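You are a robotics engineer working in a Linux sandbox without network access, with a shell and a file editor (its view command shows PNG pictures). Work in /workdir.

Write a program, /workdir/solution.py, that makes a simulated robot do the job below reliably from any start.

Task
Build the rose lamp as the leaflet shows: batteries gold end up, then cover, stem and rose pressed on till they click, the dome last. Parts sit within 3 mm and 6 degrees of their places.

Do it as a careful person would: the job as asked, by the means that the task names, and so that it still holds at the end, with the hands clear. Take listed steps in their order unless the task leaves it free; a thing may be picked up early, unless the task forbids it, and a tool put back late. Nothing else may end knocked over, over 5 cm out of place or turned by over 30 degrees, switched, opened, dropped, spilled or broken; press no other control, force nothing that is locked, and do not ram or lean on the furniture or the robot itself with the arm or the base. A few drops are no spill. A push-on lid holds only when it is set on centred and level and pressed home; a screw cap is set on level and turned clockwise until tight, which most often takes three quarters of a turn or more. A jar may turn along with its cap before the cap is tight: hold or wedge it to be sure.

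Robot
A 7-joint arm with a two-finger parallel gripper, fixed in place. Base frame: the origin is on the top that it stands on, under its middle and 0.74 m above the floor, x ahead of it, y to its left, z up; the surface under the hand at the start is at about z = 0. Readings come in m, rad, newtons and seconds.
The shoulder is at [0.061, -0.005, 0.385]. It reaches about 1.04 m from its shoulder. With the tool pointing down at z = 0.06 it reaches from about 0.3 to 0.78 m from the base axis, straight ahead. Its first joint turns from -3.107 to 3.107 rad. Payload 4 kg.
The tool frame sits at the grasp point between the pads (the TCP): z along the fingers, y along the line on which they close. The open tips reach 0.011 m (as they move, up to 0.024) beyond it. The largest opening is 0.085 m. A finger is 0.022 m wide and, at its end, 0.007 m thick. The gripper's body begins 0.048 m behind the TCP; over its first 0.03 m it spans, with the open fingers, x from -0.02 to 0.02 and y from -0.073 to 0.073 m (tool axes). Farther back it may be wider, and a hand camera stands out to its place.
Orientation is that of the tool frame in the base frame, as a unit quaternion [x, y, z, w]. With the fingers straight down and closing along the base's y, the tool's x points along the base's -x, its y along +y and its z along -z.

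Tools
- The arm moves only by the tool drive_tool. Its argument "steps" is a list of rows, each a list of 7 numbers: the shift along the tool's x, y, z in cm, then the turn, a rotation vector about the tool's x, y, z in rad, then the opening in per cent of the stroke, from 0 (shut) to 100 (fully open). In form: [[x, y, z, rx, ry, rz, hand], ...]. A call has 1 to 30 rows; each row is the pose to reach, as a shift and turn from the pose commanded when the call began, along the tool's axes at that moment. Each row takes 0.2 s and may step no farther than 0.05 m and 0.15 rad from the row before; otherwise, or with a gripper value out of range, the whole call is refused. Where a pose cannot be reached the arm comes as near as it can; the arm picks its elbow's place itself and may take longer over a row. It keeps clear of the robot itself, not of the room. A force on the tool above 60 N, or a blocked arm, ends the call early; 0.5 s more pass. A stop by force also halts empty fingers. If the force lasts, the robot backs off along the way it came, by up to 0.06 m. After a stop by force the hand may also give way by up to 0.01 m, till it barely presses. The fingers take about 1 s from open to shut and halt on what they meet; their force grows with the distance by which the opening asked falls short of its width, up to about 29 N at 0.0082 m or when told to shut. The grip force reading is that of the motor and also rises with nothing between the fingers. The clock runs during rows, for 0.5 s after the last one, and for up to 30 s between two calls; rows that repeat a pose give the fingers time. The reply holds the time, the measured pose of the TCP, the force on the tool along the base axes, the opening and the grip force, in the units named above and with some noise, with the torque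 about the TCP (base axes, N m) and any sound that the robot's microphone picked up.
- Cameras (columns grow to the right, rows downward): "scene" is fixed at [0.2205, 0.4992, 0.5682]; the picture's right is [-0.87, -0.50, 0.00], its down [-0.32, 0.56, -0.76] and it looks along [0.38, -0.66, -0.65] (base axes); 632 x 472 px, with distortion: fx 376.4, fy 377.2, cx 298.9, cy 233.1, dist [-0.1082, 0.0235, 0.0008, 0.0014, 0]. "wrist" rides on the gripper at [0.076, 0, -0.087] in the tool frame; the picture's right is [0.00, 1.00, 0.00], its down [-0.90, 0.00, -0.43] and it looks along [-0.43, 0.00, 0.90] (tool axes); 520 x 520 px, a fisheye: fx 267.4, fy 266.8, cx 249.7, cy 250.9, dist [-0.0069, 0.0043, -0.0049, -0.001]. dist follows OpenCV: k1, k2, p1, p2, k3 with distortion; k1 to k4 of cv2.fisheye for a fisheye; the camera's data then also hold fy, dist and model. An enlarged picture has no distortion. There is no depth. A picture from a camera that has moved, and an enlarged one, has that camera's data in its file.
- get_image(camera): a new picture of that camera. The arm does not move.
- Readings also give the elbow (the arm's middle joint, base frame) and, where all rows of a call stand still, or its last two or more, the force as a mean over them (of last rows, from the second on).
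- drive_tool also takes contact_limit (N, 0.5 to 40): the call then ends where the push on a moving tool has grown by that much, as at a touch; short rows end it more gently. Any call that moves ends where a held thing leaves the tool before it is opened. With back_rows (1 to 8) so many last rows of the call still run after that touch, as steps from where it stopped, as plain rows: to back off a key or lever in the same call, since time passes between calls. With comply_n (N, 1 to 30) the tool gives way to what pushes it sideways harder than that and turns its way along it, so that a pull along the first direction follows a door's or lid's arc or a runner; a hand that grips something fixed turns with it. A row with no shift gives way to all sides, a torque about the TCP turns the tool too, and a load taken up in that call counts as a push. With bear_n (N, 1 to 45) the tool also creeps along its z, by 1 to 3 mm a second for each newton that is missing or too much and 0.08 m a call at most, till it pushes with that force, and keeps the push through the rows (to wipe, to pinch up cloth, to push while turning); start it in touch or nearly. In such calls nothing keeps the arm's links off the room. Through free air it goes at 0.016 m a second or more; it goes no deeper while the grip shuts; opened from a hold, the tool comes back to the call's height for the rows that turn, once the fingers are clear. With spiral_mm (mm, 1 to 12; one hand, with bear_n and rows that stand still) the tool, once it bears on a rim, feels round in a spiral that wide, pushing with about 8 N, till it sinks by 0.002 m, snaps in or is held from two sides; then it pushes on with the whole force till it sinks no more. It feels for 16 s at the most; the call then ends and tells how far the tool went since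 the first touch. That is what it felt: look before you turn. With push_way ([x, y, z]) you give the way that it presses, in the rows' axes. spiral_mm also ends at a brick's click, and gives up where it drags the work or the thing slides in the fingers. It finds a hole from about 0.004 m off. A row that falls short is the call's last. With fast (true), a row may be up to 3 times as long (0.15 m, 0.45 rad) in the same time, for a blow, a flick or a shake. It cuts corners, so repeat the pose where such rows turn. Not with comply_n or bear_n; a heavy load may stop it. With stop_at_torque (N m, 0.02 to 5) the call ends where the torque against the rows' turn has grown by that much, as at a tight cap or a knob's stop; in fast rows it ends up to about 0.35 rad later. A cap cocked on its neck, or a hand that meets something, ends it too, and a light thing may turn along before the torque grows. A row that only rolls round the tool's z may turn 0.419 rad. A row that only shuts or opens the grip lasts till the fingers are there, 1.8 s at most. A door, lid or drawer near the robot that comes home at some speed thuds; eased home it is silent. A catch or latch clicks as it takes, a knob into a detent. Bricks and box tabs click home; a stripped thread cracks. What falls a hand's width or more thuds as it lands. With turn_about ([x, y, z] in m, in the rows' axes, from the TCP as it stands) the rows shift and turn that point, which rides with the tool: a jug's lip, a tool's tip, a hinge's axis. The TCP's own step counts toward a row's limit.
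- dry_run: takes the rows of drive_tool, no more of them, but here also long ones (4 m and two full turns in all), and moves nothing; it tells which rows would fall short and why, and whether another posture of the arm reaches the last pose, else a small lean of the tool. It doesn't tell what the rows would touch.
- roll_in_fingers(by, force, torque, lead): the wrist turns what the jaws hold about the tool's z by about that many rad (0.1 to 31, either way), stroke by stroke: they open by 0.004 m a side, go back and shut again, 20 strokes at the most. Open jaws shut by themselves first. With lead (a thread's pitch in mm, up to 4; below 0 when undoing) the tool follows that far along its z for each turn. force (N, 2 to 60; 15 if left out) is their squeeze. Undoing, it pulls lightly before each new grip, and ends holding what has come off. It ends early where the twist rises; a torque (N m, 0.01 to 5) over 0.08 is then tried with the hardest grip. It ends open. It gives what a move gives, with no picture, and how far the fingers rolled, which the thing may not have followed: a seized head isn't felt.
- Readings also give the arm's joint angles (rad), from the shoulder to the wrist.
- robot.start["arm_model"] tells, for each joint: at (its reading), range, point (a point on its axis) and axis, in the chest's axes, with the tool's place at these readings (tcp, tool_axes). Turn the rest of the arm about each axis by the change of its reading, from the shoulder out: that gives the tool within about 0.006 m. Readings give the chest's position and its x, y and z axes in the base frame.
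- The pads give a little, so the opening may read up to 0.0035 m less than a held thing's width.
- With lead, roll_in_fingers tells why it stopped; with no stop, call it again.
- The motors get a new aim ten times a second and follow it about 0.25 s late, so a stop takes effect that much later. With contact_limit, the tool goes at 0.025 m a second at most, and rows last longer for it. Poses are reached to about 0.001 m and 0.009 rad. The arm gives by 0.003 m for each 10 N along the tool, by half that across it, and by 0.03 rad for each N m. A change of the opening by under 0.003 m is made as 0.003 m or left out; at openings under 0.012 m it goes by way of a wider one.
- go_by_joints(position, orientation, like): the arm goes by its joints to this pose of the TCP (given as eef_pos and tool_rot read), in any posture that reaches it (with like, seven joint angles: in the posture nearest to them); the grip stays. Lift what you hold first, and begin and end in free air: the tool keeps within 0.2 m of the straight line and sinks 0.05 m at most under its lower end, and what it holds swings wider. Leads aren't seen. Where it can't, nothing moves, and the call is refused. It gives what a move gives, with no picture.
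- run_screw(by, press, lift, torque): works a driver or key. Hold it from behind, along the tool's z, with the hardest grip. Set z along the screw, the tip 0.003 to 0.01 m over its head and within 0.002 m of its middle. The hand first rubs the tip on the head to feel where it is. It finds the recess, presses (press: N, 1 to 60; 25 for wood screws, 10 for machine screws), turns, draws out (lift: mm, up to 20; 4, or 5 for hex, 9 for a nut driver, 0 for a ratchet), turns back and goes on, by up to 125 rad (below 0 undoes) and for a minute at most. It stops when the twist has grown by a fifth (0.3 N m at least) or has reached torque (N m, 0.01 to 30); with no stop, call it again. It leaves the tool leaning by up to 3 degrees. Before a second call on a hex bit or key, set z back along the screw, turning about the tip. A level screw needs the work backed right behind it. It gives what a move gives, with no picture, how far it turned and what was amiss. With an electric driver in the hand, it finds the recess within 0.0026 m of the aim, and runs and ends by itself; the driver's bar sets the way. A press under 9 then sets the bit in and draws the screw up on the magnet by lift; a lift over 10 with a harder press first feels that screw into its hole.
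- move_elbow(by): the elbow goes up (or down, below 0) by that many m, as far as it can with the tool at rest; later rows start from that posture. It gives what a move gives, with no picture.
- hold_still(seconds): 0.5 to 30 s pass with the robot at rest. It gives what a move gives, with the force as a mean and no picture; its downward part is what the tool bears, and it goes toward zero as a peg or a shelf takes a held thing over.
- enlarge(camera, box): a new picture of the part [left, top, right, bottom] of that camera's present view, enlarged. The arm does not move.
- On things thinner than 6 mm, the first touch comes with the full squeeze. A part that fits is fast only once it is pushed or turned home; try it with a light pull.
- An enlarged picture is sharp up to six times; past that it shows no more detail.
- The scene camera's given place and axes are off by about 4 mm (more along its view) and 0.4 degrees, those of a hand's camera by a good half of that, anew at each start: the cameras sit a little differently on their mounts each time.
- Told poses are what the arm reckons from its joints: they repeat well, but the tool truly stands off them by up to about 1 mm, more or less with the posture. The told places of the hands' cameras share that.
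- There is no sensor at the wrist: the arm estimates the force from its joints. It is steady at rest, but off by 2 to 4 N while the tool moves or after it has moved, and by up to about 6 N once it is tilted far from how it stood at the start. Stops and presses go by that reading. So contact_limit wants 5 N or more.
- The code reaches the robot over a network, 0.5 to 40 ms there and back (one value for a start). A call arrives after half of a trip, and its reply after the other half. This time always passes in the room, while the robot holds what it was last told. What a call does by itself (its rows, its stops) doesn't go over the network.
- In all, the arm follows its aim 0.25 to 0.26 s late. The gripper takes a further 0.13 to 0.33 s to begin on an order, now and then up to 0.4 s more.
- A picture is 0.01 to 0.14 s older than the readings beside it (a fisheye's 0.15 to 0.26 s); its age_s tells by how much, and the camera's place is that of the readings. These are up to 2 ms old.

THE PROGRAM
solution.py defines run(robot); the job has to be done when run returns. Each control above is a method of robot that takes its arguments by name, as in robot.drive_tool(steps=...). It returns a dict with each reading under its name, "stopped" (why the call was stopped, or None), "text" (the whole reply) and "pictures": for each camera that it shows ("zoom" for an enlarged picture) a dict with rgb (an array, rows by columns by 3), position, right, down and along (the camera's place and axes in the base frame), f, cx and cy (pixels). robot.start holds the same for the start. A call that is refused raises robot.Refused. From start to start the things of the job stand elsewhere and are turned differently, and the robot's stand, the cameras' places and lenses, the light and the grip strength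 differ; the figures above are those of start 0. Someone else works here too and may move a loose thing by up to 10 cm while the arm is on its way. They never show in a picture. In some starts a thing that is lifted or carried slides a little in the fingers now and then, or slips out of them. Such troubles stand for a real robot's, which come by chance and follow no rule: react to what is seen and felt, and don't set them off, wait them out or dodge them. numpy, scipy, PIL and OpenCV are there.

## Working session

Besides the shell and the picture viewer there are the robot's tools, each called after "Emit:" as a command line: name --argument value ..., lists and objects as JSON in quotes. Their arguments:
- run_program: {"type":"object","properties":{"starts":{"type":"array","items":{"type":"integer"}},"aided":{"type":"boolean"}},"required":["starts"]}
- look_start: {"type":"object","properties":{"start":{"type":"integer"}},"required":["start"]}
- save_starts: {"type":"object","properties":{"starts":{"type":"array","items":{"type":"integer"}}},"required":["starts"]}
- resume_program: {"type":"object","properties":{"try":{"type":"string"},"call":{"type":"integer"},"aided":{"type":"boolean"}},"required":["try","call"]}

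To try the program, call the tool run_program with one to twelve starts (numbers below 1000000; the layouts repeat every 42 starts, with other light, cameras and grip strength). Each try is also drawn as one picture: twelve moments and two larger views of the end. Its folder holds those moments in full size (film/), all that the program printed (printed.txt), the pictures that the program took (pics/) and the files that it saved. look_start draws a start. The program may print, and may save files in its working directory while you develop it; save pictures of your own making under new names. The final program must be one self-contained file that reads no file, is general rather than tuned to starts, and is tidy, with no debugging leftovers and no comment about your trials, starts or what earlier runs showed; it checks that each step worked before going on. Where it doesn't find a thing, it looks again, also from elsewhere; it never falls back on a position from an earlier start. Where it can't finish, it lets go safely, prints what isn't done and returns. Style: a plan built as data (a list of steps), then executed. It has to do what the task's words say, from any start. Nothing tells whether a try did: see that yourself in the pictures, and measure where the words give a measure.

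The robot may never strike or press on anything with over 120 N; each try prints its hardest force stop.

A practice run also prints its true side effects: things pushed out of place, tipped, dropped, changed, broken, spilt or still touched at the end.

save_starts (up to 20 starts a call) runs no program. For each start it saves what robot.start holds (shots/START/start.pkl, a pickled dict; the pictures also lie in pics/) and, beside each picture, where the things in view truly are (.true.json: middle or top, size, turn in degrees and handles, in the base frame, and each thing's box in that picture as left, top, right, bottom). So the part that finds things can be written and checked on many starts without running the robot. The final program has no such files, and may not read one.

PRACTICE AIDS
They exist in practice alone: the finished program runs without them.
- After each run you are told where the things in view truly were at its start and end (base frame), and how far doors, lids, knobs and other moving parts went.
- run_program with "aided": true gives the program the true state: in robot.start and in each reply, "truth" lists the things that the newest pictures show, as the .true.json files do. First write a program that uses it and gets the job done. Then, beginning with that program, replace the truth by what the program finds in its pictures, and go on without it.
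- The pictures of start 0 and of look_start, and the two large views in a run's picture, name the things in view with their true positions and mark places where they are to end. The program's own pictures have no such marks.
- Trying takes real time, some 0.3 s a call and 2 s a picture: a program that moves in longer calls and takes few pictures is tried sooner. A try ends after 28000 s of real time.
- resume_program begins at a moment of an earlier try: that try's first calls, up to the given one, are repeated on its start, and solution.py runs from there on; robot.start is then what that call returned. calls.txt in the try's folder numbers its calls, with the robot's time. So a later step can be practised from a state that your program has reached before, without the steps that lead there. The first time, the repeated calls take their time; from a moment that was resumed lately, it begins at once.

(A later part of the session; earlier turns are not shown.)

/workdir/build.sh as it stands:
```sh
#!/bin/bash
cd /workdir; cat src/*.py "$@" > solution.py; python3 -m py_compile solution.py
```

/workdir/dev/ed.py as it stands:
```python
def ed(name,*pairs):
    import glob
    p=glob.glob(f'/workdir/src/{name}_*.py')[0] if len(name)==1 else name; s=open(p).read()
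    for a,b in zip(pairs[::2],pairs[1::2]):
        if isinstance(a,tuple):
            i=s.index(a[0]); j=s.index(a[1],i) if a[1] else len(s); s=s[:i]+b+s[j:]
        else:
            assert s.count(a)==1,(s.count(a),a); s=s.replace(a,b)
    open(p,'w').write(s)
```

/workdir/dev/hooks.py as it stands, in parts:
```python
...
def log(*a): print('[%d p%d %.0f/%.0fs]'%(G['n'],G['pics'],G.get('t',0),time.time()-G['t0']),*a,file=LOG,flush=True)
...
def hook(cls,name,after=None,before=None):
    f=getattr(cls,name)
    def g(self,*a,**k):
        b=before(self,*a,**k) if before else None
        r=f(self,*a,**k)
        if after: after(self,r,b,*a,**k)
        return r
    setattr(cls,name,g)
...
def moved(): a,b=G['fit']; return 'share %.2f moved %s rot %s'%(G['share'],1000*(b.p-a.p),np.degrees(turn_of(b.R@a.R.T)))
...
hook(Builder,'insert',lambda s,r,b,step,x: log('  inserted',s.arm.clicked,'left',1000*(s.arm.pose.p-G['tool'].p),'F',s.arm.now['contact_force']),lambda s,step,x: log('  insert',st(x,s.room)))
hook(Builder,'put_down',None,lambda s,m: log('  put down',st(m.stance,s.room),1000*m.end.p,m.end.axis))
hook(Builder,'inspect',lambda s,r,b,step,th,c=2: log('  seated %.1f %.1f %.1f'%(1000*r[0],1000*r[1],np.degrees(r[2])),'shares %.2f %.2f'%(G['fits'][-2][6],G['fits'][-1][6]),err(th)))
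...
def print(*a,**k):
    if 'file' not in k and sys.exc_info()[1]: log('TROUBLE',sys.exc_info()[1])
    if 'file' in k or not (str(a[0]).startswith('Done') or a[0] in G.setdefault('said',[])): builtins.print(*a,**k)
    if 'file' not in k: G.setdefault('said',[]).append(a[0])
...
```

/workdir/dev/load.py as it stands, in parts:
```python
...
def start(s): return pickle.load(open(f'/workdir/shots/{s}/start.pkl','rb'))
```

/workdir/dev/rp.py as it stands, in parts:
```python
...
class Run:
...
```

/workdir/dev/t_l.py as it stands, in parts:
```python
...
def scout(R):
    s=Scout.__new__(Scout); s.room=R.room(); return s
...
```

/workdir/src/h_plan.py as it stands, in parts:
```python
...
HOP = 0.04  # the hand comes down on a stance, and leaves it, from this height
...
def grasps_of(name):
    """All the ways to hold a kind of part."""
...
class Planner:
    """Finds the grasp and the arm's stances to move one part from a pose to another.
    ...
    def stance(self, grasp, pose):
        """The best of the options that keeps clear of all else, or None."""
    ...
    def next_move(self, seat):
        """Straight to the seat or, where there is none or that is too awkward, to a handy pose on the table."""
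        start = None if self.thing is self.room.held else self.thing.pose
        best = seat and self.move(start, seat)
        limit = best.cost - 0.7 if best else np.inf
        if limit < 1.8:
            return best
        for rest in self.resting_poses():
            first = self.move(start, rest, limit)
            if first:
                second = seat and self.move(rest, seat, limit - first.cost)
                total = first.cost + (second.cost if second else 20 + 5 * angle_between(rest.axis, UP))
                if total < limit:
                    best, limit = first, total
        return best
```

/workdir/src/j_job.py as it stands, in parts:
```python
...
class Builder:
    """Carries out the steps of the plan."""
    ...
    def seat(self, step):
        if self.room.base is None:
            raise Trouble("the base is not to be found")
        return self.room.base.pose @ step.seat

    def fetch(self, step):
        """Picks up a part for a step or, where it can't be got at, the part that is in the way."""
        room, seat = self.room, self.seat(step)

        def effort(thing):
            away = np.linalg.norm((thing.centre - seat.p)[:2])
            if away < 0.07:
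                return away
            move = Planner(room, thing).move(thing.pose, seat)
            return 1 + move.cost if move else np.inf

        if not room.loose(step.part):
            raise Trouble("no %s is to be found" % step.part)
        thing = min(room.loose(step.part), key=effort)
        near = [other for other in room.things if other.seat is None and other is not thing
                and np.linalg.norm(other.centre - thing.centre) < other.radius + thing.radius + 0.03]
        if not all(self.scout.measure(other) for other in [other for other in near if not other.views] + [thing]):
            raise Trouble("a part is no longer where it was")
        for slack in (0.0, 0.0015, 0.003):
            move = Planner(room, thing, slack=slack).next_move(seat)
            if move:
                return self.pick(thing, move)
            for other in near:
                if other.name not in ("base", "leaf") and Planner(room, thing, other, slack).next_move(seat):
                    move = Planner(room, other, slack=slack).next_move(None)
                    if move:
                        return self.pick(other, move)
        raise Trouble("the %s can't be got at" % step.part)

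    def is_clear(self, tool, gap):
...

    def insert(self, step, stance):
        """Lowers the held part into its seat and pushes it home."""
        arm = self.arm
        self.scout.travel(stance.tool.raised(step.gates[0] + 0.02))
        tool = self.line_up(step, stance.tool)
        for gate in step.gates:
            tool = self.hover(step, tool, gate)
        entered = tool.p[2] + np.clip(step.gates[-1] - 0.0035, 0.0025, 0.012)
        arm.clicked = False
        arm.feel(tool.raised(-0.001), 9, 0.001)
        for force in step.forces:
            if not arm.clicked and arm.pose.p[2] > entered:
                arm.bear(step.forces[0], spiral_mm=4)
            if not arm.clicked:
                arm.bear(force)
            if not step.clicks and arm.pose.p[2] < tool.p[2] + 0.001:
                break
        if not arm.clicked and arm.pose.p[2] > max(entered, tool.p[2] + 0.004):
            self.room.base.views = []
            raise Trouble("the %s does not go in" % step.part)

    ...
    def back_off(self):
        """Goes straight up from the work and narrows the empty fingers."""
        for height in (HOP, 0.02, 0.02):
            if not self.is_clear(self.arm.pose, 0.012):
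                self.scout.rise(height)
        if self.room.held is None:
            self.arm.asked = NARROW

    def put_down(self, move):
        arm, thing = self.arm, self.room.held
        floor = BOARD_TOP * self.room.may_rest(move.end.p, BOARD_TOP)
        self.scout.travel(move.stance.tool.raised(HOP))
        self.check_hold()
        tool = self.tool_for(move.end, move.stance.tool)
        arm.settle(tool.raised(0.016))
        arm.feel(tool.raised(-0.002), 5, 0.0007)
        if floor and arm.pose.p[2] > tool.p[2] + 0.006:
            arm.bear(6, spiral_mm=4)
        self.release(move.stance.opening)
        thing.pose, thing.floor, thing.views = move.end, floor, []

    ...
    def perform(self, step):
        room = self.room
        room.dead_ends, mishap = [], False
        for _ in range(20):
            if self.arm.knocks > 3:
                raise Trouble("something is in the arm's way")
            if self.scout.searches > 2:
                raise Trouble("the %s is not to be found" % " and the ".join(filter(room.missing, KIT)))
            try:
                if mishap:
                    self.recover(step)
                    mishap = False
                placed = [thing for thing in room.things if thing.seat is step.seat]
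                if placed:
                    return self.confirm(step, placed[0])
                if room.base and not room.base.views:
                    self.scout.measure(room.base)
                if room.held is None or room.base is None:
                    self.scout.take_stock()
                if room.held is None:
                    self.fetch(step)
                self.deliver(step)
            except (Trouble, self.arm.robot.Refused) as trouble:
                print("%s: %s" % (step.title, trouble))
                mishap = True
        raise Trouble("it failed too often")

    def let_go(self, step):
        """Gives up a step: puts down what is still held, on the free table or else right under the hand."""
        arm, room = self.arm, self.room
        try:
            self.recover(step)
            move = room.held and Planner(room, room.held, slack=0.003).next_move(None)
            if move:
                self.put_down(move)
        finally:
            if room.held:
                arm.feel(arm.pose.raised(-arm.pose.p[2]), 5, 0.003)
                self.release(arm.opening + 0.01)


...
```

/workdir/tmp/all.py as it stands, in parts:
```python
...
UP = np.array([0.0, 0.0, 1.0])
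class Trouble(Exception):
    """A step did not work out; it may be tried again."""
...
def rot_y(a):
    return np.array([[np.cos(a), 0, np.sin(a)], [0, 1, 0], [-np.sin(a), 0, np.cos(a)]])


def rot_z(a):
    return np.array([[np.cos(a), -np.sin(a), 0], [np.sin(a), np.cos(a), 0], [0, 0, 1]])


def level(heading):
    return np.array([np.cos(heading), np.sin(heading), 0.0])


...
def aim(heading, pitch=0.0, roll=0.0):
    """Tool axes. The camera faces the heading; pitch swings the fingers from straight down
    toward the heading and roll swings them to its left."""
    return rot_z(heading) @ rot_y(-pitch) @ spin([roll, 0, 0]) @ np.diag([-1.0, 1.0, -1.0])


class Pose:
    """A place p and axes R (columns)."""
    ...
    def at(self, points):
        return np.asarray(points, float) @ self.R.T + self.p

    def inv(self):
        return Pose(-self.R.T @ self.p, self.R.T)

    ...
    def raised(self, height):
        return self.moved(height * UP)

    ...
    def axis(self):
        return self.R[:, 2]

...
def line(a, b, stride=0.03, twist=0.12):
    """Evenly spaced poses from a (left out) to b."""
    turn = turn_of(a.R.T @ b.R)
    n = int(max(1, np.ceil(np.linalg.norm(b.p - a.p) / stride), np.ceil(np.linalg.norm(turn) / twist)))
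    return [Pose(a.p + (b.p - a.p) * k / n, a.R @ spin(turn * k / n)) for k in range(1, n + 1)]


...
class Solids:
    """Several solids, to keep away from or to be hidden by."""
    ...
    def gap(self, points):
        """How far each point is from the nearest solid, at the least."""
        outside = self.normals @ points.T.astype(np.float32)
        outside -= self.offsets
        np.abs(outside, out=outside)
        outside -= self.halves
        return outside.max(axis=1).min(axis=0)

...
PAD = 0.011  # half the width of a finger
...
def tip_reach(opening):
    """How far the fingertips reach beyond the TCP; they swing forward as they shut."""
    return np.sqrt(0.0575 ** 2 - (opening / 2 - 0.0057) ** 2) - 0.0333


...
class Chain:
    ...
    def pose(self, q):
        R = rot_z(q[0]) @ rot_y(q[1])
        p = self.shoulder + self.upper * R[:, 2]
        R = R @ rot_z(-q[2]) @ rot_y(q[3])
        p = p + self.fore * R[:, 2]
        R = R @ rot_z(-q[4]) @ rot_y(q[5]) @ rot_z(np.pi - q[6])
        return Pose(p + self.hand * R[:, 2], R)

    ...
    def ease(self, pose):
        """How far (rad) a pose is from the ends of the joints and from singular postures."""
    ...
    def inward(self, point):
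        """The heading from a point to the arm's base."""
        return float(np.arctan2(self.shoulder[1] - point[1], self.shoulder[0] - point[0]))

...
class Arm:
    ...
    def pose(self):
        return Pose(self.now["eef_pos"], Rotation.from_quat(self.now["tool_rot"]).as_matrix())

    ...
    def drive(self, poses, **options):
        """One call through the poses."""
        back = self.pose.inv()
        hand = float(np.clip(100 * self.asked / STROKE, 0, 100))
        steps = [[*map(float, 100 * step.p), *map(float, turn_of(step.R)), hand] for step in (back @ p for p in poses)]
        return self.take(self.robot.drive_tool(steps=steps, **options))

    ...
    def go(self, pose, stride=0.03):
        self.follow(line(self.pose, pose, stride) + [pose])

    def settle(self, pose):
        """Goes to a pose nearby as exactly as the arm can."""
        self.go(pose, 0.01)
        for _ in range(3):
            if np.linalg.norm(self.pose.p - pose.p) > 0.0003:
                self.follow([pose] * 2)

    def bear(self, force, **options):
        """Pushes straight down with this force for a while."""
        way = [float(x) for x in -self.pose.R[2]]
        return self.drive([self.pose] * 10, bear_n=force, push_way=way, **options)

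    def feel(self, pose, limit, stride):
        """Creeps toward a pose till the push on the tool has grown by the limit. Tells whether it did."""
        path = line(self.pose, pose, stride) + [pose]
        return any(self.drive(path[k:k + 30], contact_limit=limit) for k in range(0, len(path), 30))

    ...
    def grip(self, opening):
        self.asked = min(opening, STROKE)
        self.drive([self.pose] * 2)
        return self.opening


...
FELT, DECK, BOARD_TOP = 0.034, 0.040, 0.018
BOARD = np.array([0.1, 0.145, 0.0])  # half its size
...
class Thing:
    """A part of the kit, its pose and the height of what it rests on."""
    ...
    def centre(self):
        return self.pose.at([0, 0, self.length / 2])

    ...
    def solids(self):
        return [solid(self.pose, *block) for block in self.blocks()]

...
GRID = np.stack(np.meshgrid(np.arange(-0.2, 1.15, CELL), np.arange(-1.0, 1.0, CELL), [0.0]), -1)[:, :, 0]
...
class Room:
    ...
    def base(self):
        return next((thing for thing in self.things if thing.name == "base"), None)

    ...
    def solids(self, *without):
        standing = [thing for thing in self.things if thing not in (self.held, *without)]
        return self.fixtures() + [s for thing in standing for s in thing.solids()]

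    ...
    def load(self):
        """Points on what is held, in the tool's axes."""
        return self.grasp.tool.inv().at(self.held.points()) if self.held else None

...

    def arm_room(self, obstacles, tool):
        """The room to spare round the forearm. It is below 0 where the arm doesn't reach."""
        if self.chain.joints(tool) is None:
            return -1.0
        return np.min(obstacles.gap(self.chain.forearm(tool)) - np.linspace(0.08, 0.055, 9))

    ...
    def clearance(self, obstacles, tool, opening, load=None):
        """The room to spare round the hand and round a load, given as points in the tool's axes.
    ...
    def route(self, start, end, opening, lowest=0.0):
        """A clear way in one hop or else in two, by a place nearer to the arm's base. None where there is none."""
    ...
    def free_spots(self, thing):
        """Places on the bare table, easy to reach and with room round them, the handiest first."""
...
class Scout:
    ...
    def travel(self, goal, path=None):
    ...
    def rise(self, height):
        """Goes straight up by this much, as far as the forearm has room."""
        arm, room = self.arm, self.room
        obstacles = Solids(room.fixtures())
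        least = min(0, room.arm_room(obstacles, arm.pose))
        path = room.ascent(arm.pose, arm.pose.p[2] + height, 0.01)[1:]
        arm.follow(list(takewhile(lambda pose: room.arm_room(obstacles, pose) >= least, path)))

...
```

```bash
cd /workdir && cat > tmp/e.py <<'EOF'
import sys; sys.path.insert(0,'/workdir/dev')
from ed import ed
ed('h','''        start = None if self.thing is self.room.held else self.thing.pose
''','''        start = None if self.thing is self.room.held else self.thing.pose
        if start and not any(self.stance(grasp, start) for grasp in grasps_of(self.thing.name)):
            return None
''')
open('/workdir/src/h_plan.py','a').write('''
    def ways_out(self):
        """Level shifts that take the part out into the open without running it into anything, the best first."""
        room, thing = self.room, self.thing
        points = thing.pose.at(thing.points())
        flat = points * [1, 1, 0] + (thing.floor + 0.003) * UP
        under = flat.mean(axis=0, keepdims=True) - 0.004 * UP
        beside = Solids([s for s in room.solids(thing)[1:] if Solids([s]).gap(under)[0] > 0])
        least, ways = self.obstacles.gap(points).min() - 0.001, []
        for heading, length in product(np.arange(16) * np.pi / 8, (0.03, 0.06, 0.09)):
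            shift = length * level(heading)
            free = all(self.obstacles.gap(points + share * shift).min() > least for share in np.linspace(0, 1, 10))
            if free and room.on_table(thing.centre + shift):
                rolls = thing.name != "leaf" and np.linalg.norm(np.cross(thing.pose.axis, level(heading)))
                far = np.linalg.norm((thing.centre + shift - room.chain.shoulder)[:2])
                cost = 0.1 * length + 0.02 * rolls + 0.2 * abs(far - 0.52) - min(beside.gap(flat + shift).min(), 0.04)
                ways.append((cost, len(ways), shift))
        return [shift for _, _, shift in sorted(ways)]

    def drag(self):
        """The two tool poses between which the shut fingertips, resting on the part, draw it out. None if they can't."""
        room, thing = self.room, self.thing
        points = thing.pose.at(thing.points())
        top = points[np.linalg.norm((points - thing.middle)[:, :2], axis=1) < 0.013, 2].max()
        spot = thing.middle * [1, 1, 0] + (top + tip_reach(0)) * UP
        tools = sorted((Pose(spot, aim(k * np.pi / 6)) for k in range(12)), key=room.chain.ease, reverse=True)
        for shift, tool in product(self.ways_out(), tools):
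            way = [tool.moved(share * shift + height * UP) for share in (0, 0.5, 1) for height in (0, HOP)]
            if all(room.chain.ease(pose) > 0.1 and room.clearance(self.obstacles, pose, 0.0) > 0 for pose in way):
                return tool, tool.moved(shift)
        return None
''')
ed('g','''    def arm_room(self''','''    def on_table(self, spot):
        return self.table[np.linalg.norm((GRID - spot)[..., :2], axis=2) < 0.03].all()

    def arm_room(self''')
ed('j','''        for slack in (0.0, 0.0015, 0.003):
            move = Planner''','''        for slack in (0.0, 0.0015, 0.003) if thing.misses < 4 or thing.name == "dome" else ():
            move = Planner''',
'''        raise Trouble("the %s can't be got at" % step.part)
''','''        thing.misses = 0
        way = thing.name != "dome" and Planner(room, thing).drag()
        if not way:
            raise Trouble("the %s can't be got at" % step.part)
        self.drag(thing, *way)

    def drag(self, thing, start, end):
        """Draws a part along with the shut fingertips on top of it."""
        arm = self.arm
        self.scout.travel(start.raised(HOP))
        arm.grip(0.0)
        arm.feel(start.raised(-0.01), 5, 0.001)
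        arm.drive(line(arm.pose, arm.pose.moved(end.p - start.p), 0.004), bear_n=5)
        thing.pose, thing.views = thing.pose.moved(end.p - start.p), []
        self.back_off()
''',
'''        """Picks up a part for a step or, where it can't be got at, the part that is in the way."""''',
'''        """Picks up a part for a step. Where it can't be got at, picks up what is in the way or draws the part out."""''',
'''                self.deliver(step)
''','''                if room.held:
                    self.deliver(step)
''',
'''        arm.clicked = False
        arm.feel(tool.raised(-0.001), 9, 0.001)
''','''        arm.clicked = False
        if step.part == "leaf" and self.room.grasp.width > 0.005:
            self.tap_in(tool, self.seat(step).R[:, 0], step.gates[-1])
        else:
            arm.feel(tool.raised(-0.001), 9, 0.001)
''',
'''    def insert(self, step, stance):''','''    def tap_in(self, tool, across, depth):
        """Finds a slot by touching down step by step across it. A leaf that is held by its edges would only
        swivel if it were slid about."""
        arm = self.arm
        for k in sorted(range(-5, 6), key=abs):
            aside = tool.moved(0.0007 * k * across)
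            arm.settle(aside.raised(depth + 0.003))
            arm.feel(aside.raised(-0.001), 5, 0.0006)
            if arm.pose.p[2] < tool.p[2] + depth - 0.0035:
                return
            arm.go(aside.raised(depth + 0.003))
        raise Trouble("the leaf's tab does not find the slot")

    def insert(self, step, stance):''',
'''        arm.feel(tool.raised(-0.002), 5, 0.0007)
        if floor and arm.pose.p[2] > tool.p[2] + 0.006:
            arm.bear(6, spiral_mm=4)
''','''        if floor:
            self.tap_in(tool, move.end.R[:, 0], thing.kind.sockets[floor] / 1000)
        else:
            arm.feel(tool.raised(-0.002), 5, 0.0007)
''')
ed('/workdir/dev/hooks.py','''hook(Builder,'put_down',''','''hook(Builder,'drag',lambda s,r,b,th,a,e: log('  dragged',1000*(s.arm.pose.p-e.p)),lambda s,th,a,e: log('  drag',th.name,1000*a.p,1000*(e.p-a.p)))
hook(Builder,'put_down',''')
EOF
python3 tmp/e.py
cat > dev/flat.py <<'EOF'

# ---- test: only some steps; each part is first left in an awkward place
PLAN=[s for s in PLAN if s.part in ('leaf',)]
_deliver=Builder.deliver
def deliver(s,step):
    th=s.room.held; arm=s.arm; room=s.room
    if 'rng' not in G: G['rng']=np.random.default_rng(int(1e7*abs(s.room.board.p[0]))%100000); G['seen']=set()
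    rng=G['rng']
    if id(step) not in G['seen'] and room.grasp.width<0.005:
        G['seen'].add(id(step)); mode=rng.choice(['free','base','board'])
        for _ in range(300):
            d=level(rng.uniform(0,6.28))
            if mode=='free': spot=room.free_spots(th)[rng.integers(3)]
            elif mode=='base': spot=room.base.pose.p+rng.uniform(0.085,0.11)*d
            else:
                spot=room.board.p-rng.uniform(0.1,0.2)*d; 
                if not 0.02<np.max(np.abs(room.board.inv().at(spot)[:2])-BOARD[:2])<0.05: continue
                d=-d
            h=np.arctan2(d[1],d[0])+rng.uniform(-0.9,0.9); P=Pose(spot+0.002*UP,rot_z(h)); st_=Planner(room,th).stance(room.grasp,P)
            if st_ and room.on_table(spot) and Solids(room.solids(th)).gap(P.at(th.points())).min()>0.001 and room.route(arm.pose,st_.tool.raised(HOP),0.002): break
        s.scout.travel(st_.tool.raised(HOP)); arm.go(st_.tool,0.01); arm.grip(0.03); arm.go(st_.tool.moved(-0.035*level(h)+0.004*UP),0.005); s.scout.rise(0.05); arm.grip(0.0)
        log('DROPPED',th.name,mode,'at',1000*arm.pose.p); raise Trouble('dropped')
    return _deliver(s,step)
Builder.deliver=deliver
EOF
./build.sh dev/hooks.py dev/flat.py && python3 -c "import solution" && cat > dev/t_drag.py <<'EOF'
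from rp import *
def case(run,name):
    R=Run(run); F=pickle.load(open(R.d+'/fits.pkl','rb')); f=[x for x in F if x[1]==[name]][-1]; b=[x for x in F if x[1]==['base']][-1]
    r=R.room(); th=Thing(name,Pose(f[4],f[5])); base=Thing('base',Pose(b[4],b[5])); c=Thing('cover',base.pose.raised(FELT)); r.things=[base,c,th]
    t0=time.time(); m=Planner(r,th,slack=0.003).next_move(base.pose.raised(0.06)); t1=time.time(); w=Planner(r,th).drag()
    print(run,m and m.cost,'%.1f %.1f'%(t1-t0,time.time()-t1),th.centre.round(3),th.pose.axis.round(2),w and (w[0].p.round(3),(w[1].p-w[0].p).round(3)),'base',base.pose.p.round(3),'board',r.board.p.round(3))
case('024_start43','leaf'); case('024_start44','stem'); case('024_start71','leaf')
EOF
cd dev && python3 t_drag.py
```

```text
024_start43 None 0.0 0.3 [0.415 0.268 0.014] [-0.88  0.42 -0.22] (array([0.408, 0.271, 0.045]), array([-0.034,  0.083,  0.   ])) base [0.342 0.184 0.   ] board [0.575 0.26  0.   ]
024_start44 None 1.5 0.1 [0.556 0.119 0.006] [ 0.02 -1.    0.  ] (array([0.556, 0.119, 0.034]), array([ 0.034, -0.083,  0.   ])) base [0.488 0.075 0.   ] board [0.65  0.195 0.   ]
024_start71 None 0.0 0.3 [0.366 0.179 0.019] [-0.89 -0.22  0.41] None base [0.303 0.215 0.   ] board [0.545 0.3   0.   ]
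```

```bash
cd /workdir/dev && cat >> t_drag.py <<'EOF'
R=Run('024_start71'); F=pickle.load(open(R.d+'/fits.pkl','rb')); f=[x for x in F if x[1]==['leaf']][-1]; b=[x for x in F if x[1]==['base']][-1]
r=R.room(); th=Thing('leaf',Pose(f[4],f[5])); base=Thing('base',Pose(b[4],b[5])); c=Thing('cover',base.pose.raised(FELT)); r.things=[base,c,th]
P=Planner(r,th); print(np.round(P.ways_out()[:4],3)); points=th.pose.at(th.points()); top = points[np.linalg.norm((points - th.middle)[:, :2], axis=1) < 0.013, 2].max(); print(top,th.middle,th.pose.R.round(2))
spot = th.middle * [1, 1, 0] + (top + tip_reach(0)) * UP
for k in range(12): t=Pose(spot, aim(k * np.pi / 6)); print(k,round(r.chain.ease(t),2),round(r.clearance(P.obstacles,t,0.0),4))
EOF
python3 t_drag.py | tail -22
```

```text
024_start43 None 0.0 0.2 [0.415 0.268 0.014] [-0.88  0.42 -0.22] (array([0.408, 0.271, 0.045]), array([-0.034,  0.083,  0.   ])) base [0.342 0.184 0.   ] board [0.575 0.26  0.   ]
024_start44 None 1.5 0.1 [0.556 0.119 0.006] [ 0.02 -1.    0.  ] (array([0.556, 0.119, 0.034]), array([ 0.034, -0.083,  0.   ])) base [0.488 0.075 0.   ] board [0.65  0.195 0.   ]
024_start71 None 0.0 0.3 [0.366 0.179 0.019] [-0.89 -0.22  0.41] None base [0.303 0.215 0.   ] board [0.545 0.3   0.   ]
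[[ 0.083 -0.034  0.   ]
 [ 0.064 -0.064  0.   ]
 [ 0.055 -0.023  0.   ]
 [ 0.06   0.     0.   ]]
0.0315739758915057 [0.3602 0.1779 0.0214] [[-0.46  0.07 -0.89]
 [ 0.28 -0.93 -0.22]
 [-0.84 -0.35  0.41]]
0 -0.01 0.0046
1 -0.08 0.0046
2 -0.01 0.0046
3 -0.01 0.0046
4 -0.01 0.0046
5 -0.01 0.0046
6 -0.01 0.0046
7 -0.01 0.0046
8 -0.01 0.0046
9 -0.01 0.0046
10 -0.01 0.0046
11 -0.01 0.0046
```

```bash
cd /workdir && cat > tmp/e.py <<'EOF'
import sys; sys.path.insert(0,'/workdir/dev')
from ed import ed
ed('h',('        spot = thing.middle * [1, 1, 0] + (top','            way = [tool.moved'),'''        tools = []
        for lean, turn in product((0, 0.2, -0.2, 0.4, -0.4), np.arange(8) * np.pi / 4):
            R = rot_z(room.chain.inward(thing.middle)) @ rot_y(lean) @ aim(turn)
            tools.append(Pose(thing.middle * [1, 1, 0] + (top + PAD * abs(lean)) * UP - tip_reach(0) * R[:, 2], R))
        for shift, tool in product(self.ways_out(), tools):
''','cost = 0.1 * length + 0.02 * rolls + 0.2 * abs(far - 0.52)','cost = 0.2 * length + 0.02 * rolls + 0.1 * abs(far - 0.52)')
ed('b','''    def bear(self, force, **options):
        """Pushes straight down with this force for a while."""
        way = [float(x) for x in -self.pose.R[2]]
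        return self.drive([self.pose] * 10, bear_n=force, push_way=way, **options)
''','''    def bear(self, force, path=None, **options):
        """Pushes straight down with this force, for a while or along a path."""
        way = [float(x) for x in -self.pose.R[2]]
        return self.drive(path or [self.pose] * 10, bear_n=force, push_way=way, **options)
''')
ed('j','arm.drive(line(arm.pose, arm.pose.moved(end.p - start.p), 0.004), bear_n=5)','arm.bear(5, line(arm.pose, arm.pose.moved(end.p - start.p), 0.004))')
EOF
python3 tmp/e.py; ./build.sh dev/hooks.py dev/flat.py; cd dev; python3 t_drag.py | head -3
```

```text
024_start43 None 0.0 0.2 [0.415 0.268 0.014] [-0.88  0.42 -0.22] (array([0.408, 0.271, 0.045]), array([-0.083,  0.034,  0.   ])) base [0.342 0.184 0.   ] board [0.575 0.26  0.   ]
024_start44 None 1.6 0.1 [0.556 0.119 0.006] [ 0.02 -1.    0.  ] (array([0.556, 0.119, 0.034]), array([ 0.034, -0.083,  0.   ])) base [0.488 0.075 0.   ] board [0.65  0.195 0.   ]
024_start71 None 0.0 0.3 [0.366 0.179 0.019] [-0.89 -0.22  0.41] (array([0.364, 0.18 , 0.057]), array([ 0.083, -0.034,  0.   ])) base [0.303 0.215 0.   ] board [0.545 0.3   0.   ]
```

Emit:
run_program --starts '[43,44,47,53,58,60,71,52]' --aided true

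```text
start 43: the program ran to its end; ended at 621 s after 363 calls; force stops 0; side effects: none; picture: runs/025_start43/film.png
truly, at the start (base frame, m): lamp base middle [0.342, 0.183, 0.02], turned -21.0 degrees; battery middle [0.509, 0.471, 0.025], turned 132.0 degrees; battery middle [0.503, 0.342, 0.029], turned -137.0 degrees; battery middle [0.463, 0.304, 0.029], turned -137.0 degrees; leaf pick middle [0.639, 0.276, 0.042], turned -137.0 degrees; leaf pick middle [0.595, 0.235, 0.042], turned -137.0 degrees; lamp dome middle [0.36, -0.036, 0.072], turned 57.0 degrees; battery cover middle [0.609, 0.153, 0.037], turned -137.0 degrees; light stem middle [0.514, 0.256, 0.029], turned -137.0 degrees; lamp rose middle [0.679, 0.352, 0.02], turned -141.0 degrees; lamp parts board middle [0.574, 0.257, 0.009], turned -137.0 degrees; rose lamp leaflet middle [0.693, 0.007, 0.133], turned -135.0 degrees
truly, at the end (base frame, m): lamp base middle [0.272, 0.251, 0.02], turned -23.0 degrees; battery middle [0.509, 0.471, 0.025], turned 132.0 degrees; battery middle [0.503, 0.342, 0.029], turned -137.0 degrees; battery middle [0.463, 0.304, 0.029], turned -137.0 degrees; leaf pick middle [0.236, 0.266, 0.058], turned 158.0 degrees; leaf pick middle [0.307, 0.236, 0.058], turned -23.0 degrees; lamp dome middle [0.36, -0.036, 0.072], turned 57.0 degrees; battery cover middle [0.609, 0.154, 0.037], turned -137.0 degrees; light stem middle [0.514, 0.256, 0.029], turned -137.0 degrees; lamp rose middle [0.679, 0.352, 0.02], turned -141.0 degrees; lamp parts board middle [0.575, 0.257, 0.009], turned -137.0 degrees
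push leaf 1 into its slot: dropped

start 44: the program ran to its end; ended at 1053 s after 623 calls; force stops 0; side effects: none; picture: runs/025_start44/film.png
truly, at the start (base frame, m): lamp base middle [0.488, 0.075, 0.02], turned 148.0 degrees; battery middle [0.636, 0.383, 0.025], turned -24.0 degrees; battery middle [0.516, 0.362, 0.025], turned 16.0 degrees; battery middle [0.708, 0.346, 0.025], turned 110.0 degrees; leaf pick middle [0.711, 0.216, 0.042], turned -135.0 degrees; leaf pick middle [0.668, 0.173, 0.042], turned -135.0 degrees; lamp dome middle [0.434, -0.127, 0.072], turned -106.0 degrees; battery cover middle [0.686, 0.092, 0.037], turned -135.0 degrees; light stem middle [0.587, 0.191, 0.029], turned -135.0 degrees; lamp rose middle [0.749, 0.166, 0.038], turned -130.0 degrees; lamp parts board middle [0.647, 0.194, 0.009], turned -135.0 degrees
truly, at the end (base frame, m): lamp base middle [0.494, 0.062, 0.02], turned 145.0 degrees; battery middle [0.636, 0.383, 0.025], turned -24.0 degrees; battery middle [0.516, 0.362, 0.025], turned 16.0 degrees; battery middle [0.708, 0.346, 0.025], turned 110.0 degrees; leaf pick middle [0.526, 0.04, 0.058], turned -35.0 degrees; leaf pick middle [0.463, 0.084, 0.058], turned -35.0 degrees; lamp dome middle [0.434, -0.127, 0.072], turned -106.0 degrees; battery cover middle [0.686, 0.092, 0.037], turned -135.0 degrees; light stem middle [0.587, 0.191, 0.029], turned -135.0 degrees; lamp rose middle [0.749, 0.166, 0.038], turned -130.0 degrees; lamp parts board middle [0.647, 0.194, 0.009], turned -135.0 degrees; rose lamp leaflet middle [0.763, -0.064, 0.133], turned -135.0 degrees
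push leaf 1 into its slot: dropped
push leaf 2 into its slot: the leaf can't be got at
push leaf 2 into its slot: a part is no longer where it was
push leaf 2 into its slot: the fingers did not shut on the leaf

start 47: the program ran to its end; ended at 456 s after 271 calls; force stops 0; side effects: none; picture: runs/025_start47/film.png
truly, at the start (base frame, m): lamp base middle [0.342, -0.125, 0.02], turned 48.0 degrees; battery middle [0.776, -0.102, 0.025], turned -161.0 degrees; battery middle [0.704, -0.084, 0.025], turned 58.0 degrees; battery middle [0.628, -0.117, 0.025], turned -89.0 degrees; leaf pick middle [0.705, -0.3, 0.042], turned 180.0 degrees; leaf pick middle [0.645, -0.3, 0.042], turned 180.0 degrees; lamp dome middle [0.31, -0.339, 0.072], turned 177.0 degrees; battery cover middle [0.6, -0.37, 0.037], turned 180.0 degrees; light stem middle [0.6, -0.23, 0.029], turned 180.0 degrees; lamp rose middle [0.778, -0.323, 0.02], turned 17.0 degrees
truly, at the end (base frame, m): lamp base middle [0.342, -0.125, 0.02], turned 48.0 degrees; battery middle [0.776, -0.102, 0.025], turned -161.0 degrees; battery middle [0.704, -0.084, 0.025], turned 58.0 degrees; battery middle [0.628, -0.117, 0.025], turned -89.0 degrees; leaf pick middle [0.317, -0.153, 0.058], turned 48.0 degrees; leaf pick middle [0.368, -0.096, 0.058], turned -132.0 degrees; lamp dome middle [0.31, -0.339, 0.072], turned 177.0 degrees; battery cover middle [0.6, -0.37, 0.037], turned -180.0 degrees; light stem middle [0.6, -0.23, 0.029], turned -180.0 degrees; lamp rose middle [0.778, -0.323, 0.02], turned 17.0 degrees; lamp parts board middle [0.645, -0.27, 0.009], turned -180.0 degrees
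push leaf 1 into its slot: dropped

start 53: the program ran to its end; ended at 785 s after 503 calls; force stops 0; side effects: none; picture: runs/025_start53/film.png
truly, at the start (base frame, m): lamp base middle [0.277, 0.111, 0.02], turned 92.0 degrees; battery middle [0.443, 0.493, 0.025], turned -120.0 degrees; battery middle [0.58, 0.362, 0.025], turned 137.0 degrees; battery middle [0.428, 0.272, 0.029], turned -135.0 degrees; leaf pick middle [0.605, 0.251, 0.042], turned -135.0 degrees; leaf pick middle [0.562, 0.208, 0.042], turned -135.0 degrees; lamp dome middle [0.315, -0.113, 0.072], turned -24.0 degrees; battery cover middle [0.58, 0.127, 0.037], turned -135.0 degrees; light stem middle [0.481, 0.226, 0.029], turned -135.0 degrees; lamp rose middle [0.659, 0.204, 0.038], turned -140.0 degrees; lamp parts board middle [0.541, 0.23, 0.009], turned -135.0 degrees; rose lamp leaflet middle [0.657, -0.028, 0.133], turned -135.0 degrees
truly, at the end (base frame, m): lamp base middle [0.277, 0.111, 0.02], turned 92.0 degrees; battery middle [0.443, 0.493, 0.025], turned -120.0 degrees; battery middle [0.58, 0.362, 0.025], turned 137.0 degrees; battery middle [0.428, 0.272, 0.029], turned -135.0 degrees; leaf pick middle [0.276, 0.15, 0.058], turned -90.0 degrees; leaf pick middle [0.278, 0.073, 0.058], turned -88.0 degrees; lamp dome middle [0.315, -0.113, 0.072], turned -24.0 degrees; battery cover middle [0.58, 0.127, 0.037], turned -135.0 degrees; light stem middle [0.481, 0.226, 0.029], turned -135.0 degrees; lamp rose middle [0.659, 0.204, 0.038], turned -140.0 degrees; lamp parts board middle [0.541, 0.23, 0.009], turned -135.0 degrees
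push leaf 1 into its slot: the part slipped out of the fingers
push leaf 2 into its slot: the part slipped out of the fingers
push leaf 2 into its slot: dropped
push leaf 2 into its slot: the leaf's tab does not find the slot

start 58: the program ran to its end; ended at 485 s after 283 calls; force stops 0; side effects: none; picture: runs/025_start58/film.png
truly, at the start (base frame, m): lamp base middle [0.424, 0.159, 0.02], turned -44.0 degrees; battery middle [0.542, 0.515, 0.025], turned 81.0 degrees; battery middle [0.594, 0.502, 0.025], turned 129.0 degrees; battery middle [0.667, 0.428, 0.025], turned -18.0 degrees; leaf pick middle [0.64, 0.357, 0.042], turned -135.0 degrees; leaf pick middle [0.598, 0.315, 0.042], turned -135.0 degrees; lamp dome middle [0.319, 0.033, 0.072], turned 40.0 degrees; battery cover middle [0.615, 0.233, 0.037], turned -135.0 degrees; light stem middle [0.516, 0.332, 0.029], turned -135.0 degrees; lamp rose middle [0.722, 0.389, 0.02], turned 0.0 degrees; lamp parts board middle [0.576, 0.336, 0.009], turned -135.0 degrees; rose lamp leaflet middle [0.705, 0.092, 0.133], turned -134.0 degrees
truly, at the end (base frame, m): lamp base middle [0.424, 0.159, 0.02], turned -44.0 degrees; battery middle [0.542, 0.515, 0.025], turned 81.0 degrees; battery middle [0.594, 0.502, 0.025], turned 129.0 degrees; battery middle [0.667, 0.428, 0.025], turned -18.0 degrees; leaf pick middle [0.396, 0.185, 0.058], turned 136.0 degrees; leaf pick middle [0.452, 0.132, 0.058], turned -44.0 degrees; lamp dome middle [0.319, 0.033, 0.072], turned 40.0 degrees; battery cover middle [0.615, 0.233, 0.037], turned -135.0 degrees; light stem middle [0.516, 0.332, 0.029], turned -135.0 degrees; lamp rose middle [0.722, 0.389, 0.02], turned 0.0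 degrees; rose lamp leaflet middle [0.705, 0.092, 0.133], turned -134.0 degrees; lamp parts board middle [0.576, 0.336, 0.009], turned -135.0 degrees
push leaf 1 into its slot: dropped

start 60: the program ran to its end; ended at 1242 s after 808 calls; force stops 0; side effects: none; picture: runs/025_start60/film.png
truly, at the start (base frame, m): lamp base middle [0.257, 0.37, 0.02], turned 93.0 degrees; battery middle [0.19, 0.724, 0.025], turned -91.0 degrees; battery middle [0.071, 0.632, 0.025], turned 113.0 degrees; battery middle [0.21, 0.545, 0.029], turned -90.0 degrees; leaf pick middle [0.35, 0.655, 0.042], turned -90.0 degrees; leaf pick middle [0.35, 0.595, 0.042], turned -90.0 degrees; lamp dome middle [0.324, 0.176, 0.072], turned -160.0 degrees; battery cover middle [0.42, 0.55, 0.037], turned -90.0 degrees; light stem middle [0.28, 0.55, 0.029], turned -90.0 degrees; lamp rose middle [0.324, 0.734, 0.02], turned -3.0 degrees; rose lamp leaflet middle [0.584, 0.526, 0.133], turned -90.0 degrees
truly, at the end (base frame, m): lamp base middle [0.257, 0.37, 0.02], turned 93.0 degrees; battery middle [0.19, 0.724, 0.025], turned -91.0 degrees; battery middle [0.071, 0.632, 0.025], turned 113.0 degrees; battery middle [0.21, 0.545, 0.029], turned -90.0 degrees; leaf pick middle [0.259, 0.332, 0.058], turned 93.0 degrees; leaf pick middle [0.252, 0.246, 0.002], turned 113.0 degrees; lamp dome middle [0.459, 0.17, 0.072], turned -176.0 degrees; battery cover middle [0.47, 0.581, 0.036], turned -150.0 degrees; light stem middle [0.28, 0.55, 0.029], turned -90.0 degrees; lamp rose middle [0.324, 0.734, 0.02], turned -3.0 degrees; lamp parts board middle [0.32, 0.595, 0.009], turned -90.0 degrees; rose lamp leaflet middle [0.584, 0.526, 0.133], turned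 -90.0 degrees
push leaf 1 into its slot: dropped
push leaf 2 into its slot: the part slipped out of the fingers
push leaf 2 into its slot: the fingers did not shut on the leaf
push leaf 2 into its slot: it found no way there; nothing moved
Stopped: it failed too often. Not done: push leaf 2 into its slot.
The hand could not get clear: it found no way there; nothing moved.

start 71: the program ran to its end; ended at 530 s after 324 calls; force stops 0; side effects: none; picture: runs/025_start71/film.png
truly, at the start (base frame, m): lamp base middle [0.283, 0.201, 0.02], turned -2.0 degrees; battery middle [0.38, 0.463, 0.025], turned -55.0 degrees; battery middle [0.445, 0.424, 0.025], turned 70.0 degrees; battery middle [0.428, 0.343, 0.029], turned -135.0 degrees; leaf pick middle [0.605, 0.322, 0.042], turned -135.0 degrees; leaf pick middle [0.562, 0.279, 0.042], turned -135.0 degrees; lamp dome middle [0.333, -0.084, 0.072], turned 42.0 degrees; battery cover middle [0.58, 0.198, 0.037], turned -135.0 degrees; light stem middle [0.481, 0.297, 0.029], turned -135.0 degrees; lamp rose middle [0.583, 0.481, 0.02], turned -78.0 degrees; rose lamp leaflet middle [0.657, 0.042, 0.133], turned -135.0 degrees; lamp parts board middle [0.541, 0.3, 0.009], turned -135.0 degrees
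truly, at the end (base frame, m): lamp base middle [0.284, 0.201, 0.02], turned -2.0 degrees; battery middle [0.38, 0.463, 0.025], turned -55.0 degrees; battery middle [0.445, 0.424, 0.025], turned 70.0 degrees; battery middle [0.428, 0.343, 0.029], turned -135.0 degrees; leaf pick middle [0.245, 0.202, 0.058], turned 178.0 degrees; leaf pick middle [0.322, 0.199, 0.058], turned 179.0 degrees; lamp dome middle [0.333, -0.084, 0.072], turned 42.0 degrees; battery cover middle [0.503, 0.252, 0.037], turned -157.0 degrees; light stem middle [0.481, 0.297, 0.029], turned -135.0 degrees; lamp rose middle [0.583, 0.481, 0.02], turned -78.0 degrees; lamp parts board middle [0.541, 0.3, 0.009], turned -135.0 degrees; rose lamp leaflet middle [0.657, 0.042, 0.133], turned -135.0 degrees
push leaf 1 into its slot: a part is no longer where it was
push leaf 1 into its slot: dropped

start 52: the program ran to its end; ended at 478 s after 303 calls; force stops 0; side effects: none; picture: runs/025_start52/film.png
truly, at the start (base frame, m): lamp base middle [0.378, -0.044, 0.02], turned -19.0 degrees; battery middle [0.785, -0.035, 0.025], turned 120.0 degrees; battery middle [0.686, 0.046, 0.025], turned 3.0 degrees; battery middle [0.595, -0.06, 0.029], turned -180.0 degrees; leaf pick middle [0.705, -0.2, 0.042], turned -180.0 degrees; leaf pick middle [0.645, -0.2, 0.042], turned -180.0 degrees; lamp dome middle [0.311, -0.212, 0.072], turned -167.0 degrees; battery cover middle [0.6, -0.27, 0.037], turned -180.0 degrees; light stem middle [0.777, -0.255, 0.006], turned -153.0 degrees; lamp rose middle [0.801, -0.111, 0.02], turned 173.0 degrees; rose lamp leaflet middle [0.558, -0.427, 0.133], turned 180.0 degrees; lamp parts board middle [0.645, -0.17, 0.009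], turned -180.0 degrees
truly, at the end (base frame, m): lamp base middle [0.378, -0.044, 0.02], turned -19.0 degrees; battery middle [0.785, -0.035, 0.025], turned 120.0 degrees; battery middle [0.686, 0.046, 0.025], turned 3.0 degrees; battery middle [0.595, -0.06, 0.029], turned -180.0 degrees; leaf pick middle [0.415, -0.056, 0.058], turned 159.0 degrees; leaf pick middle [0.342, -0.031, 0.058], turned 160.0 degrees; lamp dome middle [0.311, -0.212, 0.072], turned -167.0 degrees; battery cover middle [0.6, -0.27, 0.037], turned -180.0 degrees; light stem middle [0.777, -0.255, 0.006], turned -153.0 degrees; lamp rose middle [0.801, -0.111, 0.02], turned 173.0 degrees; lamp parts board middle [0.645, -0.17, 0.009], turned -180.0 degrees; rose lamp leaflet middle [0.558, -0.427, 0.133], turned 180.0 degrees
push leaf 1 into its slot: dropped
```

```bash
cd /workdir && for s in 43 44 47 53 58 71 52; do echo "== $s"; grep "pick leaf\|TROUBLE\|DROPPED\|drag\|inserted\|put down\|DRIFT\|limit': 5\|measure leaf" runs/025_start$s/log.txt | sed "s/ rot \[[^]]*\]//; s/drive_tool //; s/ [0-9]*\/[0-9]*s\]/]/; s/{'contact_limit': 5}/tap/;s/F \[.*//" | awk '/DROPPED/{f=1} f' | cut -c1-110; done
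```

```text
== 43
[116 p25] DROPPED leaf base at [219.  296.5 133.8]
[116 p25] TROUBLE dropped
[172 p39]   measure leaf True floor 0.0 share 0.60 err[ 0.6 -0.3 -0. ] tilt 90/91 yaw 40/40.0 
[172 p39]   pick leaf w14 c2.5 lean 10 roll 0 ease 0.16 op 21 to [368.8 518.    2. ]
[182 p40]       tap p [193.4 300.7  25.8] 
[185 p40]   put down c0.3 lean 10 roll 0 ease 0.67 op 30 [368.8 518.    2. ] [ 0.9 -0.5  0. ]
[219 p49]   measure leaf True floor 0.018 share 0.64 err[ 0.4 -0.1 -0. ] tilt 0/0 yaw 43/-137.0 
[219 p49]   pick leaf w2 c0.1 lean 10 roll 0 ease 0.76 op 18 to [237.7 265.3  22. ]
[248 p54]   inserted False left [-0.5  1.  -0.1] 
[308 p69]   measure leaf True floor 0.0 share 0.65 err[ 0.6 -0.6 -0. ] tilt 90/91 yaw -30/-30.0 
[308 p69]   pick leaf w40 c0.5 lean 40 roll 0 ease 0.60 op 56 to [307.5 236.3  22. ]
[320 p70]       tap p [421.3 487.5  22.4] 
[345 p74]       tap p [329.9 226.1  93.4] 
[349 p74]   inserted False left [-0.5  0.4 -0.6] 
== 44
[104 p24] DROPPED leaf base at [494.6 143.8 132.1]
[104 p24] TROUBLE dropped
[145 p36]   measure leaf True floor 0.018 share 0.69 err[-1.  -0.8 -0. ] tilt 0/0 yaw 45/-135.0 
[145 p36]   pick leaf w2 c0.1 lean 0 roll -0 ease 0.50 op 18 to [520.4  54.7  22. ]
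[172 p41]   inserted False left [ 0.1  0.2 -1.2] 
[213 p51]   measure leaf True floor 0.0 share 0.41 err[ 0.3 -4.2 -6.6] tilt 79/73 yaw -145/-66.0 
[213 p51] TROUBLE the leaf can't be got at
[233 p56]   measure leaf True floor 0.0 share 0.45 err[ 0.5 -4.3 -6.6] tilt 79/73 yaw -145/-66.0 
[233 p56] TROUBLE the leaf can't be got at
[273 p65]   measure leaf False floor 0.0 share 0.34 err[-2.9 -4.5 -0.3] tilt 79/73 yaw -146/-66.0 
[273 p65] TROUBLE a part is no longer where it was
[323 p78]   measure leaf True floor 0.0 share 0.38 err[ 1.1 -7.7 -9.8] tilt 94/73 yaw -136/-66.0 
[331 p80]   measure leaf True floor 0.0 share 0.30 err[-0.6 -9.4 -9.8] tilt 94/73 yaw -137/-66.0 
[331 p80]   pick leaf w14 c1.8 lean 11 roll -10 ease 0.36 op 21 to [368.8 398.    2. ]
[342 p81] TROUBLE the fingers did not shut on the leaf
[421 p98]   measure leaf True floor 0.0 share 0.23 err[ 0.8  3.4 -0.3] tilt 72/72 yaw -138/-47.0 
[434 p101]   measure leaf True floor 0.0 share 0.27 err[ 0.6 -2.4 -0.3] tilt 72/72 yaw -130/-47.0 
[434 p101]   drag leaf [504.9 138.9  68.4] [-90.   0.   0.]
[441 p101]   dragged [-0.3 -0.3 17.3]
[466 p108]   measure leaf True floor 0.0 share 0.51 err[ 0.1 -0.2 -0. ] tilt 90/91 yaw -125/-125.0 
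[474 p110]   measure leaf True floor 0.0 share 0.49 err[-0.1 -0.3 -0. ] tilt 90/91 yaw -125/-125.0 
[474 p110]   pick leaf w14 c0.4 lean 0 roll -0 ease 0.24 op 30 to [368.8 398.    2. ]
[486 p111]       tap p [490.7 180.8  23.1] 
[489 p111]   put down c0.7 lean 0 roll 0 ease 0.34 op 30 [368.8 398.    2. ] [ 0.9 -0.5  0. ]
[514 p117]   measure leaf True floor 0.0 share 0.54 err[-0.2 -0.9 -0. ] tilt 90/91 yaw -30/-30.0 
[514 p117]   pick leaf w40 c0.8 lean 50 roll -0 ease 0.48 op 56 to [463.1  83.4  22. ]
[530 p118]       tap p [421.3 367.   21. ] 
[560 p122]       tap p [481.9  71.7  94.5] 
[566 p122]       tap p [482.1  70.9  94.6] 
[572 p122]       tap p [481.2  71.3  94.6] 
[575 p122]       tap p [483.4  71.1  94.8] 
[579 p122]       tap p [480.5  72.4  94.6] 
[583 p122]       tap p [483.1  70.1  94.6] 
[587 p122]       tap p [479.4  72.6  94.7] 
[590 p122]       tap p [483.6  69.9  94.7] 
[596 p122]       tap p [478.7  73.3  92.6] 
[602 p122]       tap p [484.9  69.   94.6] 
[609 p122]   inserted False left [-2.   2.2 -0.2] 
== 47
[101 p20] DROPPED leaf free at [ 494.2 -213.1  133.6]
[101 p20] TROUBLE dropped
[157 p36]   measure leaf True floor 0.018 share 0.74 err[ 0.3 -0.8  0. ] tilt 0/0 yaw -0/-180.0 
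[157 p36]   pick leaf w2 c0.1 lean 10 roll 0 ease 0.46 op 18 to [ 317.3 -153.    22. ]
[184 p41]   inserted False left [-0.3 -0.1 -0.1] 
[217 p50]   measure leaf True floor 0.0 share 0.71 err[ 0.5 -0.1 -0. ] tilt 90/91 yaw 15/-165.0 
[217 p50]   pick leaf w40 c0.6 lean 40 roll -0 ease 0.30 op 56 to [367.4 -97.   22. ]
[231 p51]       tap p [ 518.3 -205.6   22.7] 
[253 p55]       tap p [383.3 -78.1  93.3] 
[259 p55]   inserted False left [-0.6 -0.7 -0.4] 
== 53
[312 p71] DROPPED leaf base at [210.5 148.1 133.7]
[312 p71] TROUBLE dropped
[358 p83]   measure leaf True floor 0.0 share 0.73 err[0.1 0.1 0. ] tilt 64/64 yaw -3/-38.0 
[358 p83]   pick leaf w40 c0.8 lean 27 roll -14 ease 0.36 op 56 to [276.4 148.9  22. ]
[393 p88]       tap p [274.9 170.8  96.1] 
[399 p88]       tap p [275.2 169.3  94.9] 
[405 p88]       tap p [274.9 171.9  95.8] 
[411 p88]       tap p [274.9 169.1  93.4] 
[417 p88]       tap p [274.1 172.7  95.9] 
[422 p88]       tap p [275.2 169.2  95.3] 
[428 p88]       tap p [274.8 172.9  95.8] 
[434 p88]       tap p [275.2 168.   95.9] 
[440 p88]       tap p [273.9 173.2  96.1] 
[446 p88]       tap p [275.  167.4  96.1] 
[452 p88]       tap p [274.1 174.5  96. ] 
[453 p88] TROUBLE the leaf's tab does not find the slot
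[474 p92]       tap p [275.6 171.   93.2] 
[480 p92]       tap p [275.3 169.3  90.6] 
[486 p92]       tap p [275.1 171.7  93.1] 
[490 p92]       tap p [275.3 169.4  81.2] 
[491 p92]   inserted False left [-0.2 -1.2 -0.8] 
== 58
[103 p20] DROPPED leaf free at [355.6 408.1 132.9]
[103 p20] TROUBLE dropped
[157 p34]   measure leaf True floor 0.018 share 0.58 err[-0.2  0.3  0. ] tilt 0/0 yaw 45/-135.0 
[157 p34]   pick leaf w2 c0.1 lean 10 roll 0 ease 0.61 op 18 to [396.4 185.8  22. ]
[185 p39]   inserted False left [ 0.1 -0.6  0.4] 
[224 p49]   measure leaf True floor 0.0 share 0.64 err[ 0.   1.3 -0. ] tilt 90/91 yaw -67/114.0 
[224 p49]   pick leaf w40 c0.8 lean 40 roll 0 ease 0.19 op 56 to [450.2 133.1  22. ]
[250 p51]    DRIFT leaf [-1.8 -0.6  1.2] -2
[255 p53]    DRIFT leaf [-1.7 -0.5  1.5] -2
[264 p54]   inserted False left [ 0.8 -0.1 -0.2] 
== 71
[164 p32] DROPPED leaf free at [293.8 437.  135.1]
[164 p32] TROUBLE dropped
[199 p42]   measure leaf True floor 0.018 share 0.68 err[0.2 0.  0. ] tilt 0/0 yaw 45/-135.0 
[199 p42]   pick leaf w2 c0.2 lean 20 roll 0 ease 0.75 op 18 to [246.  202.3  22. ]
[229 p47]   inserted False left [0.1 0.3 0.2] 
[267 p58]   measure leaf True floor 0.0 share 0.56 err[ 0.7  0.4 -0. ] tilt 90/91 yaw -75/105.0 
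[267 p58]   pick leaf w40 c1.5 lean 60 roll 0 ease 0.15 op 56 to [321.8 200.   22. ]
[280 p59]       tap p [297.3 410.1  19.5] 
[303 p63]       tap p [341.9 199.   94.1] 
[310 p63]   inserted False left [-0.3  0.  -0.3] 
== 52
[89 p18] DROPPED leaf board at [ 756.8 -166.5  134. ]
[89 p18] TROUBLE dropped
[138 p31]   measure leaf True floor 0.018 share 0.58 err[1. 0. 0.] tilt 0/0 yaw -1/-180.0 
[138 p31]   pick leaf w2 c0.2 lean 20 roll -0 ease 0.67 op 18 to [343.6 -31.   22. ]
[167 p36]   inserted False left [ 0.  -0.3 -0.6] 
[222 p52]   measure leaf True floor 0.0 share 0.70 err[ 1.7 -0.4 -0.2] tilt 71/72 yaw -146/-180.0 
[222 p52]   pick leaf w40 c1.0 lean 42 roll -12 ease 0.72 op 56 to [414.4 -56.3  22. ]
[270 p57]       tap p [433.5 -62.6  95.3] 
[276 p57]       tap p [431.8 -62.1  94.6] 
[282 p57]       tap p [433.2 -63.1  95.4] 
[288 p57]       tap p [431.2 -62.8  89. ] 
[289 p57]   inserted False left [-0.9  0.1 -0.5] 
```

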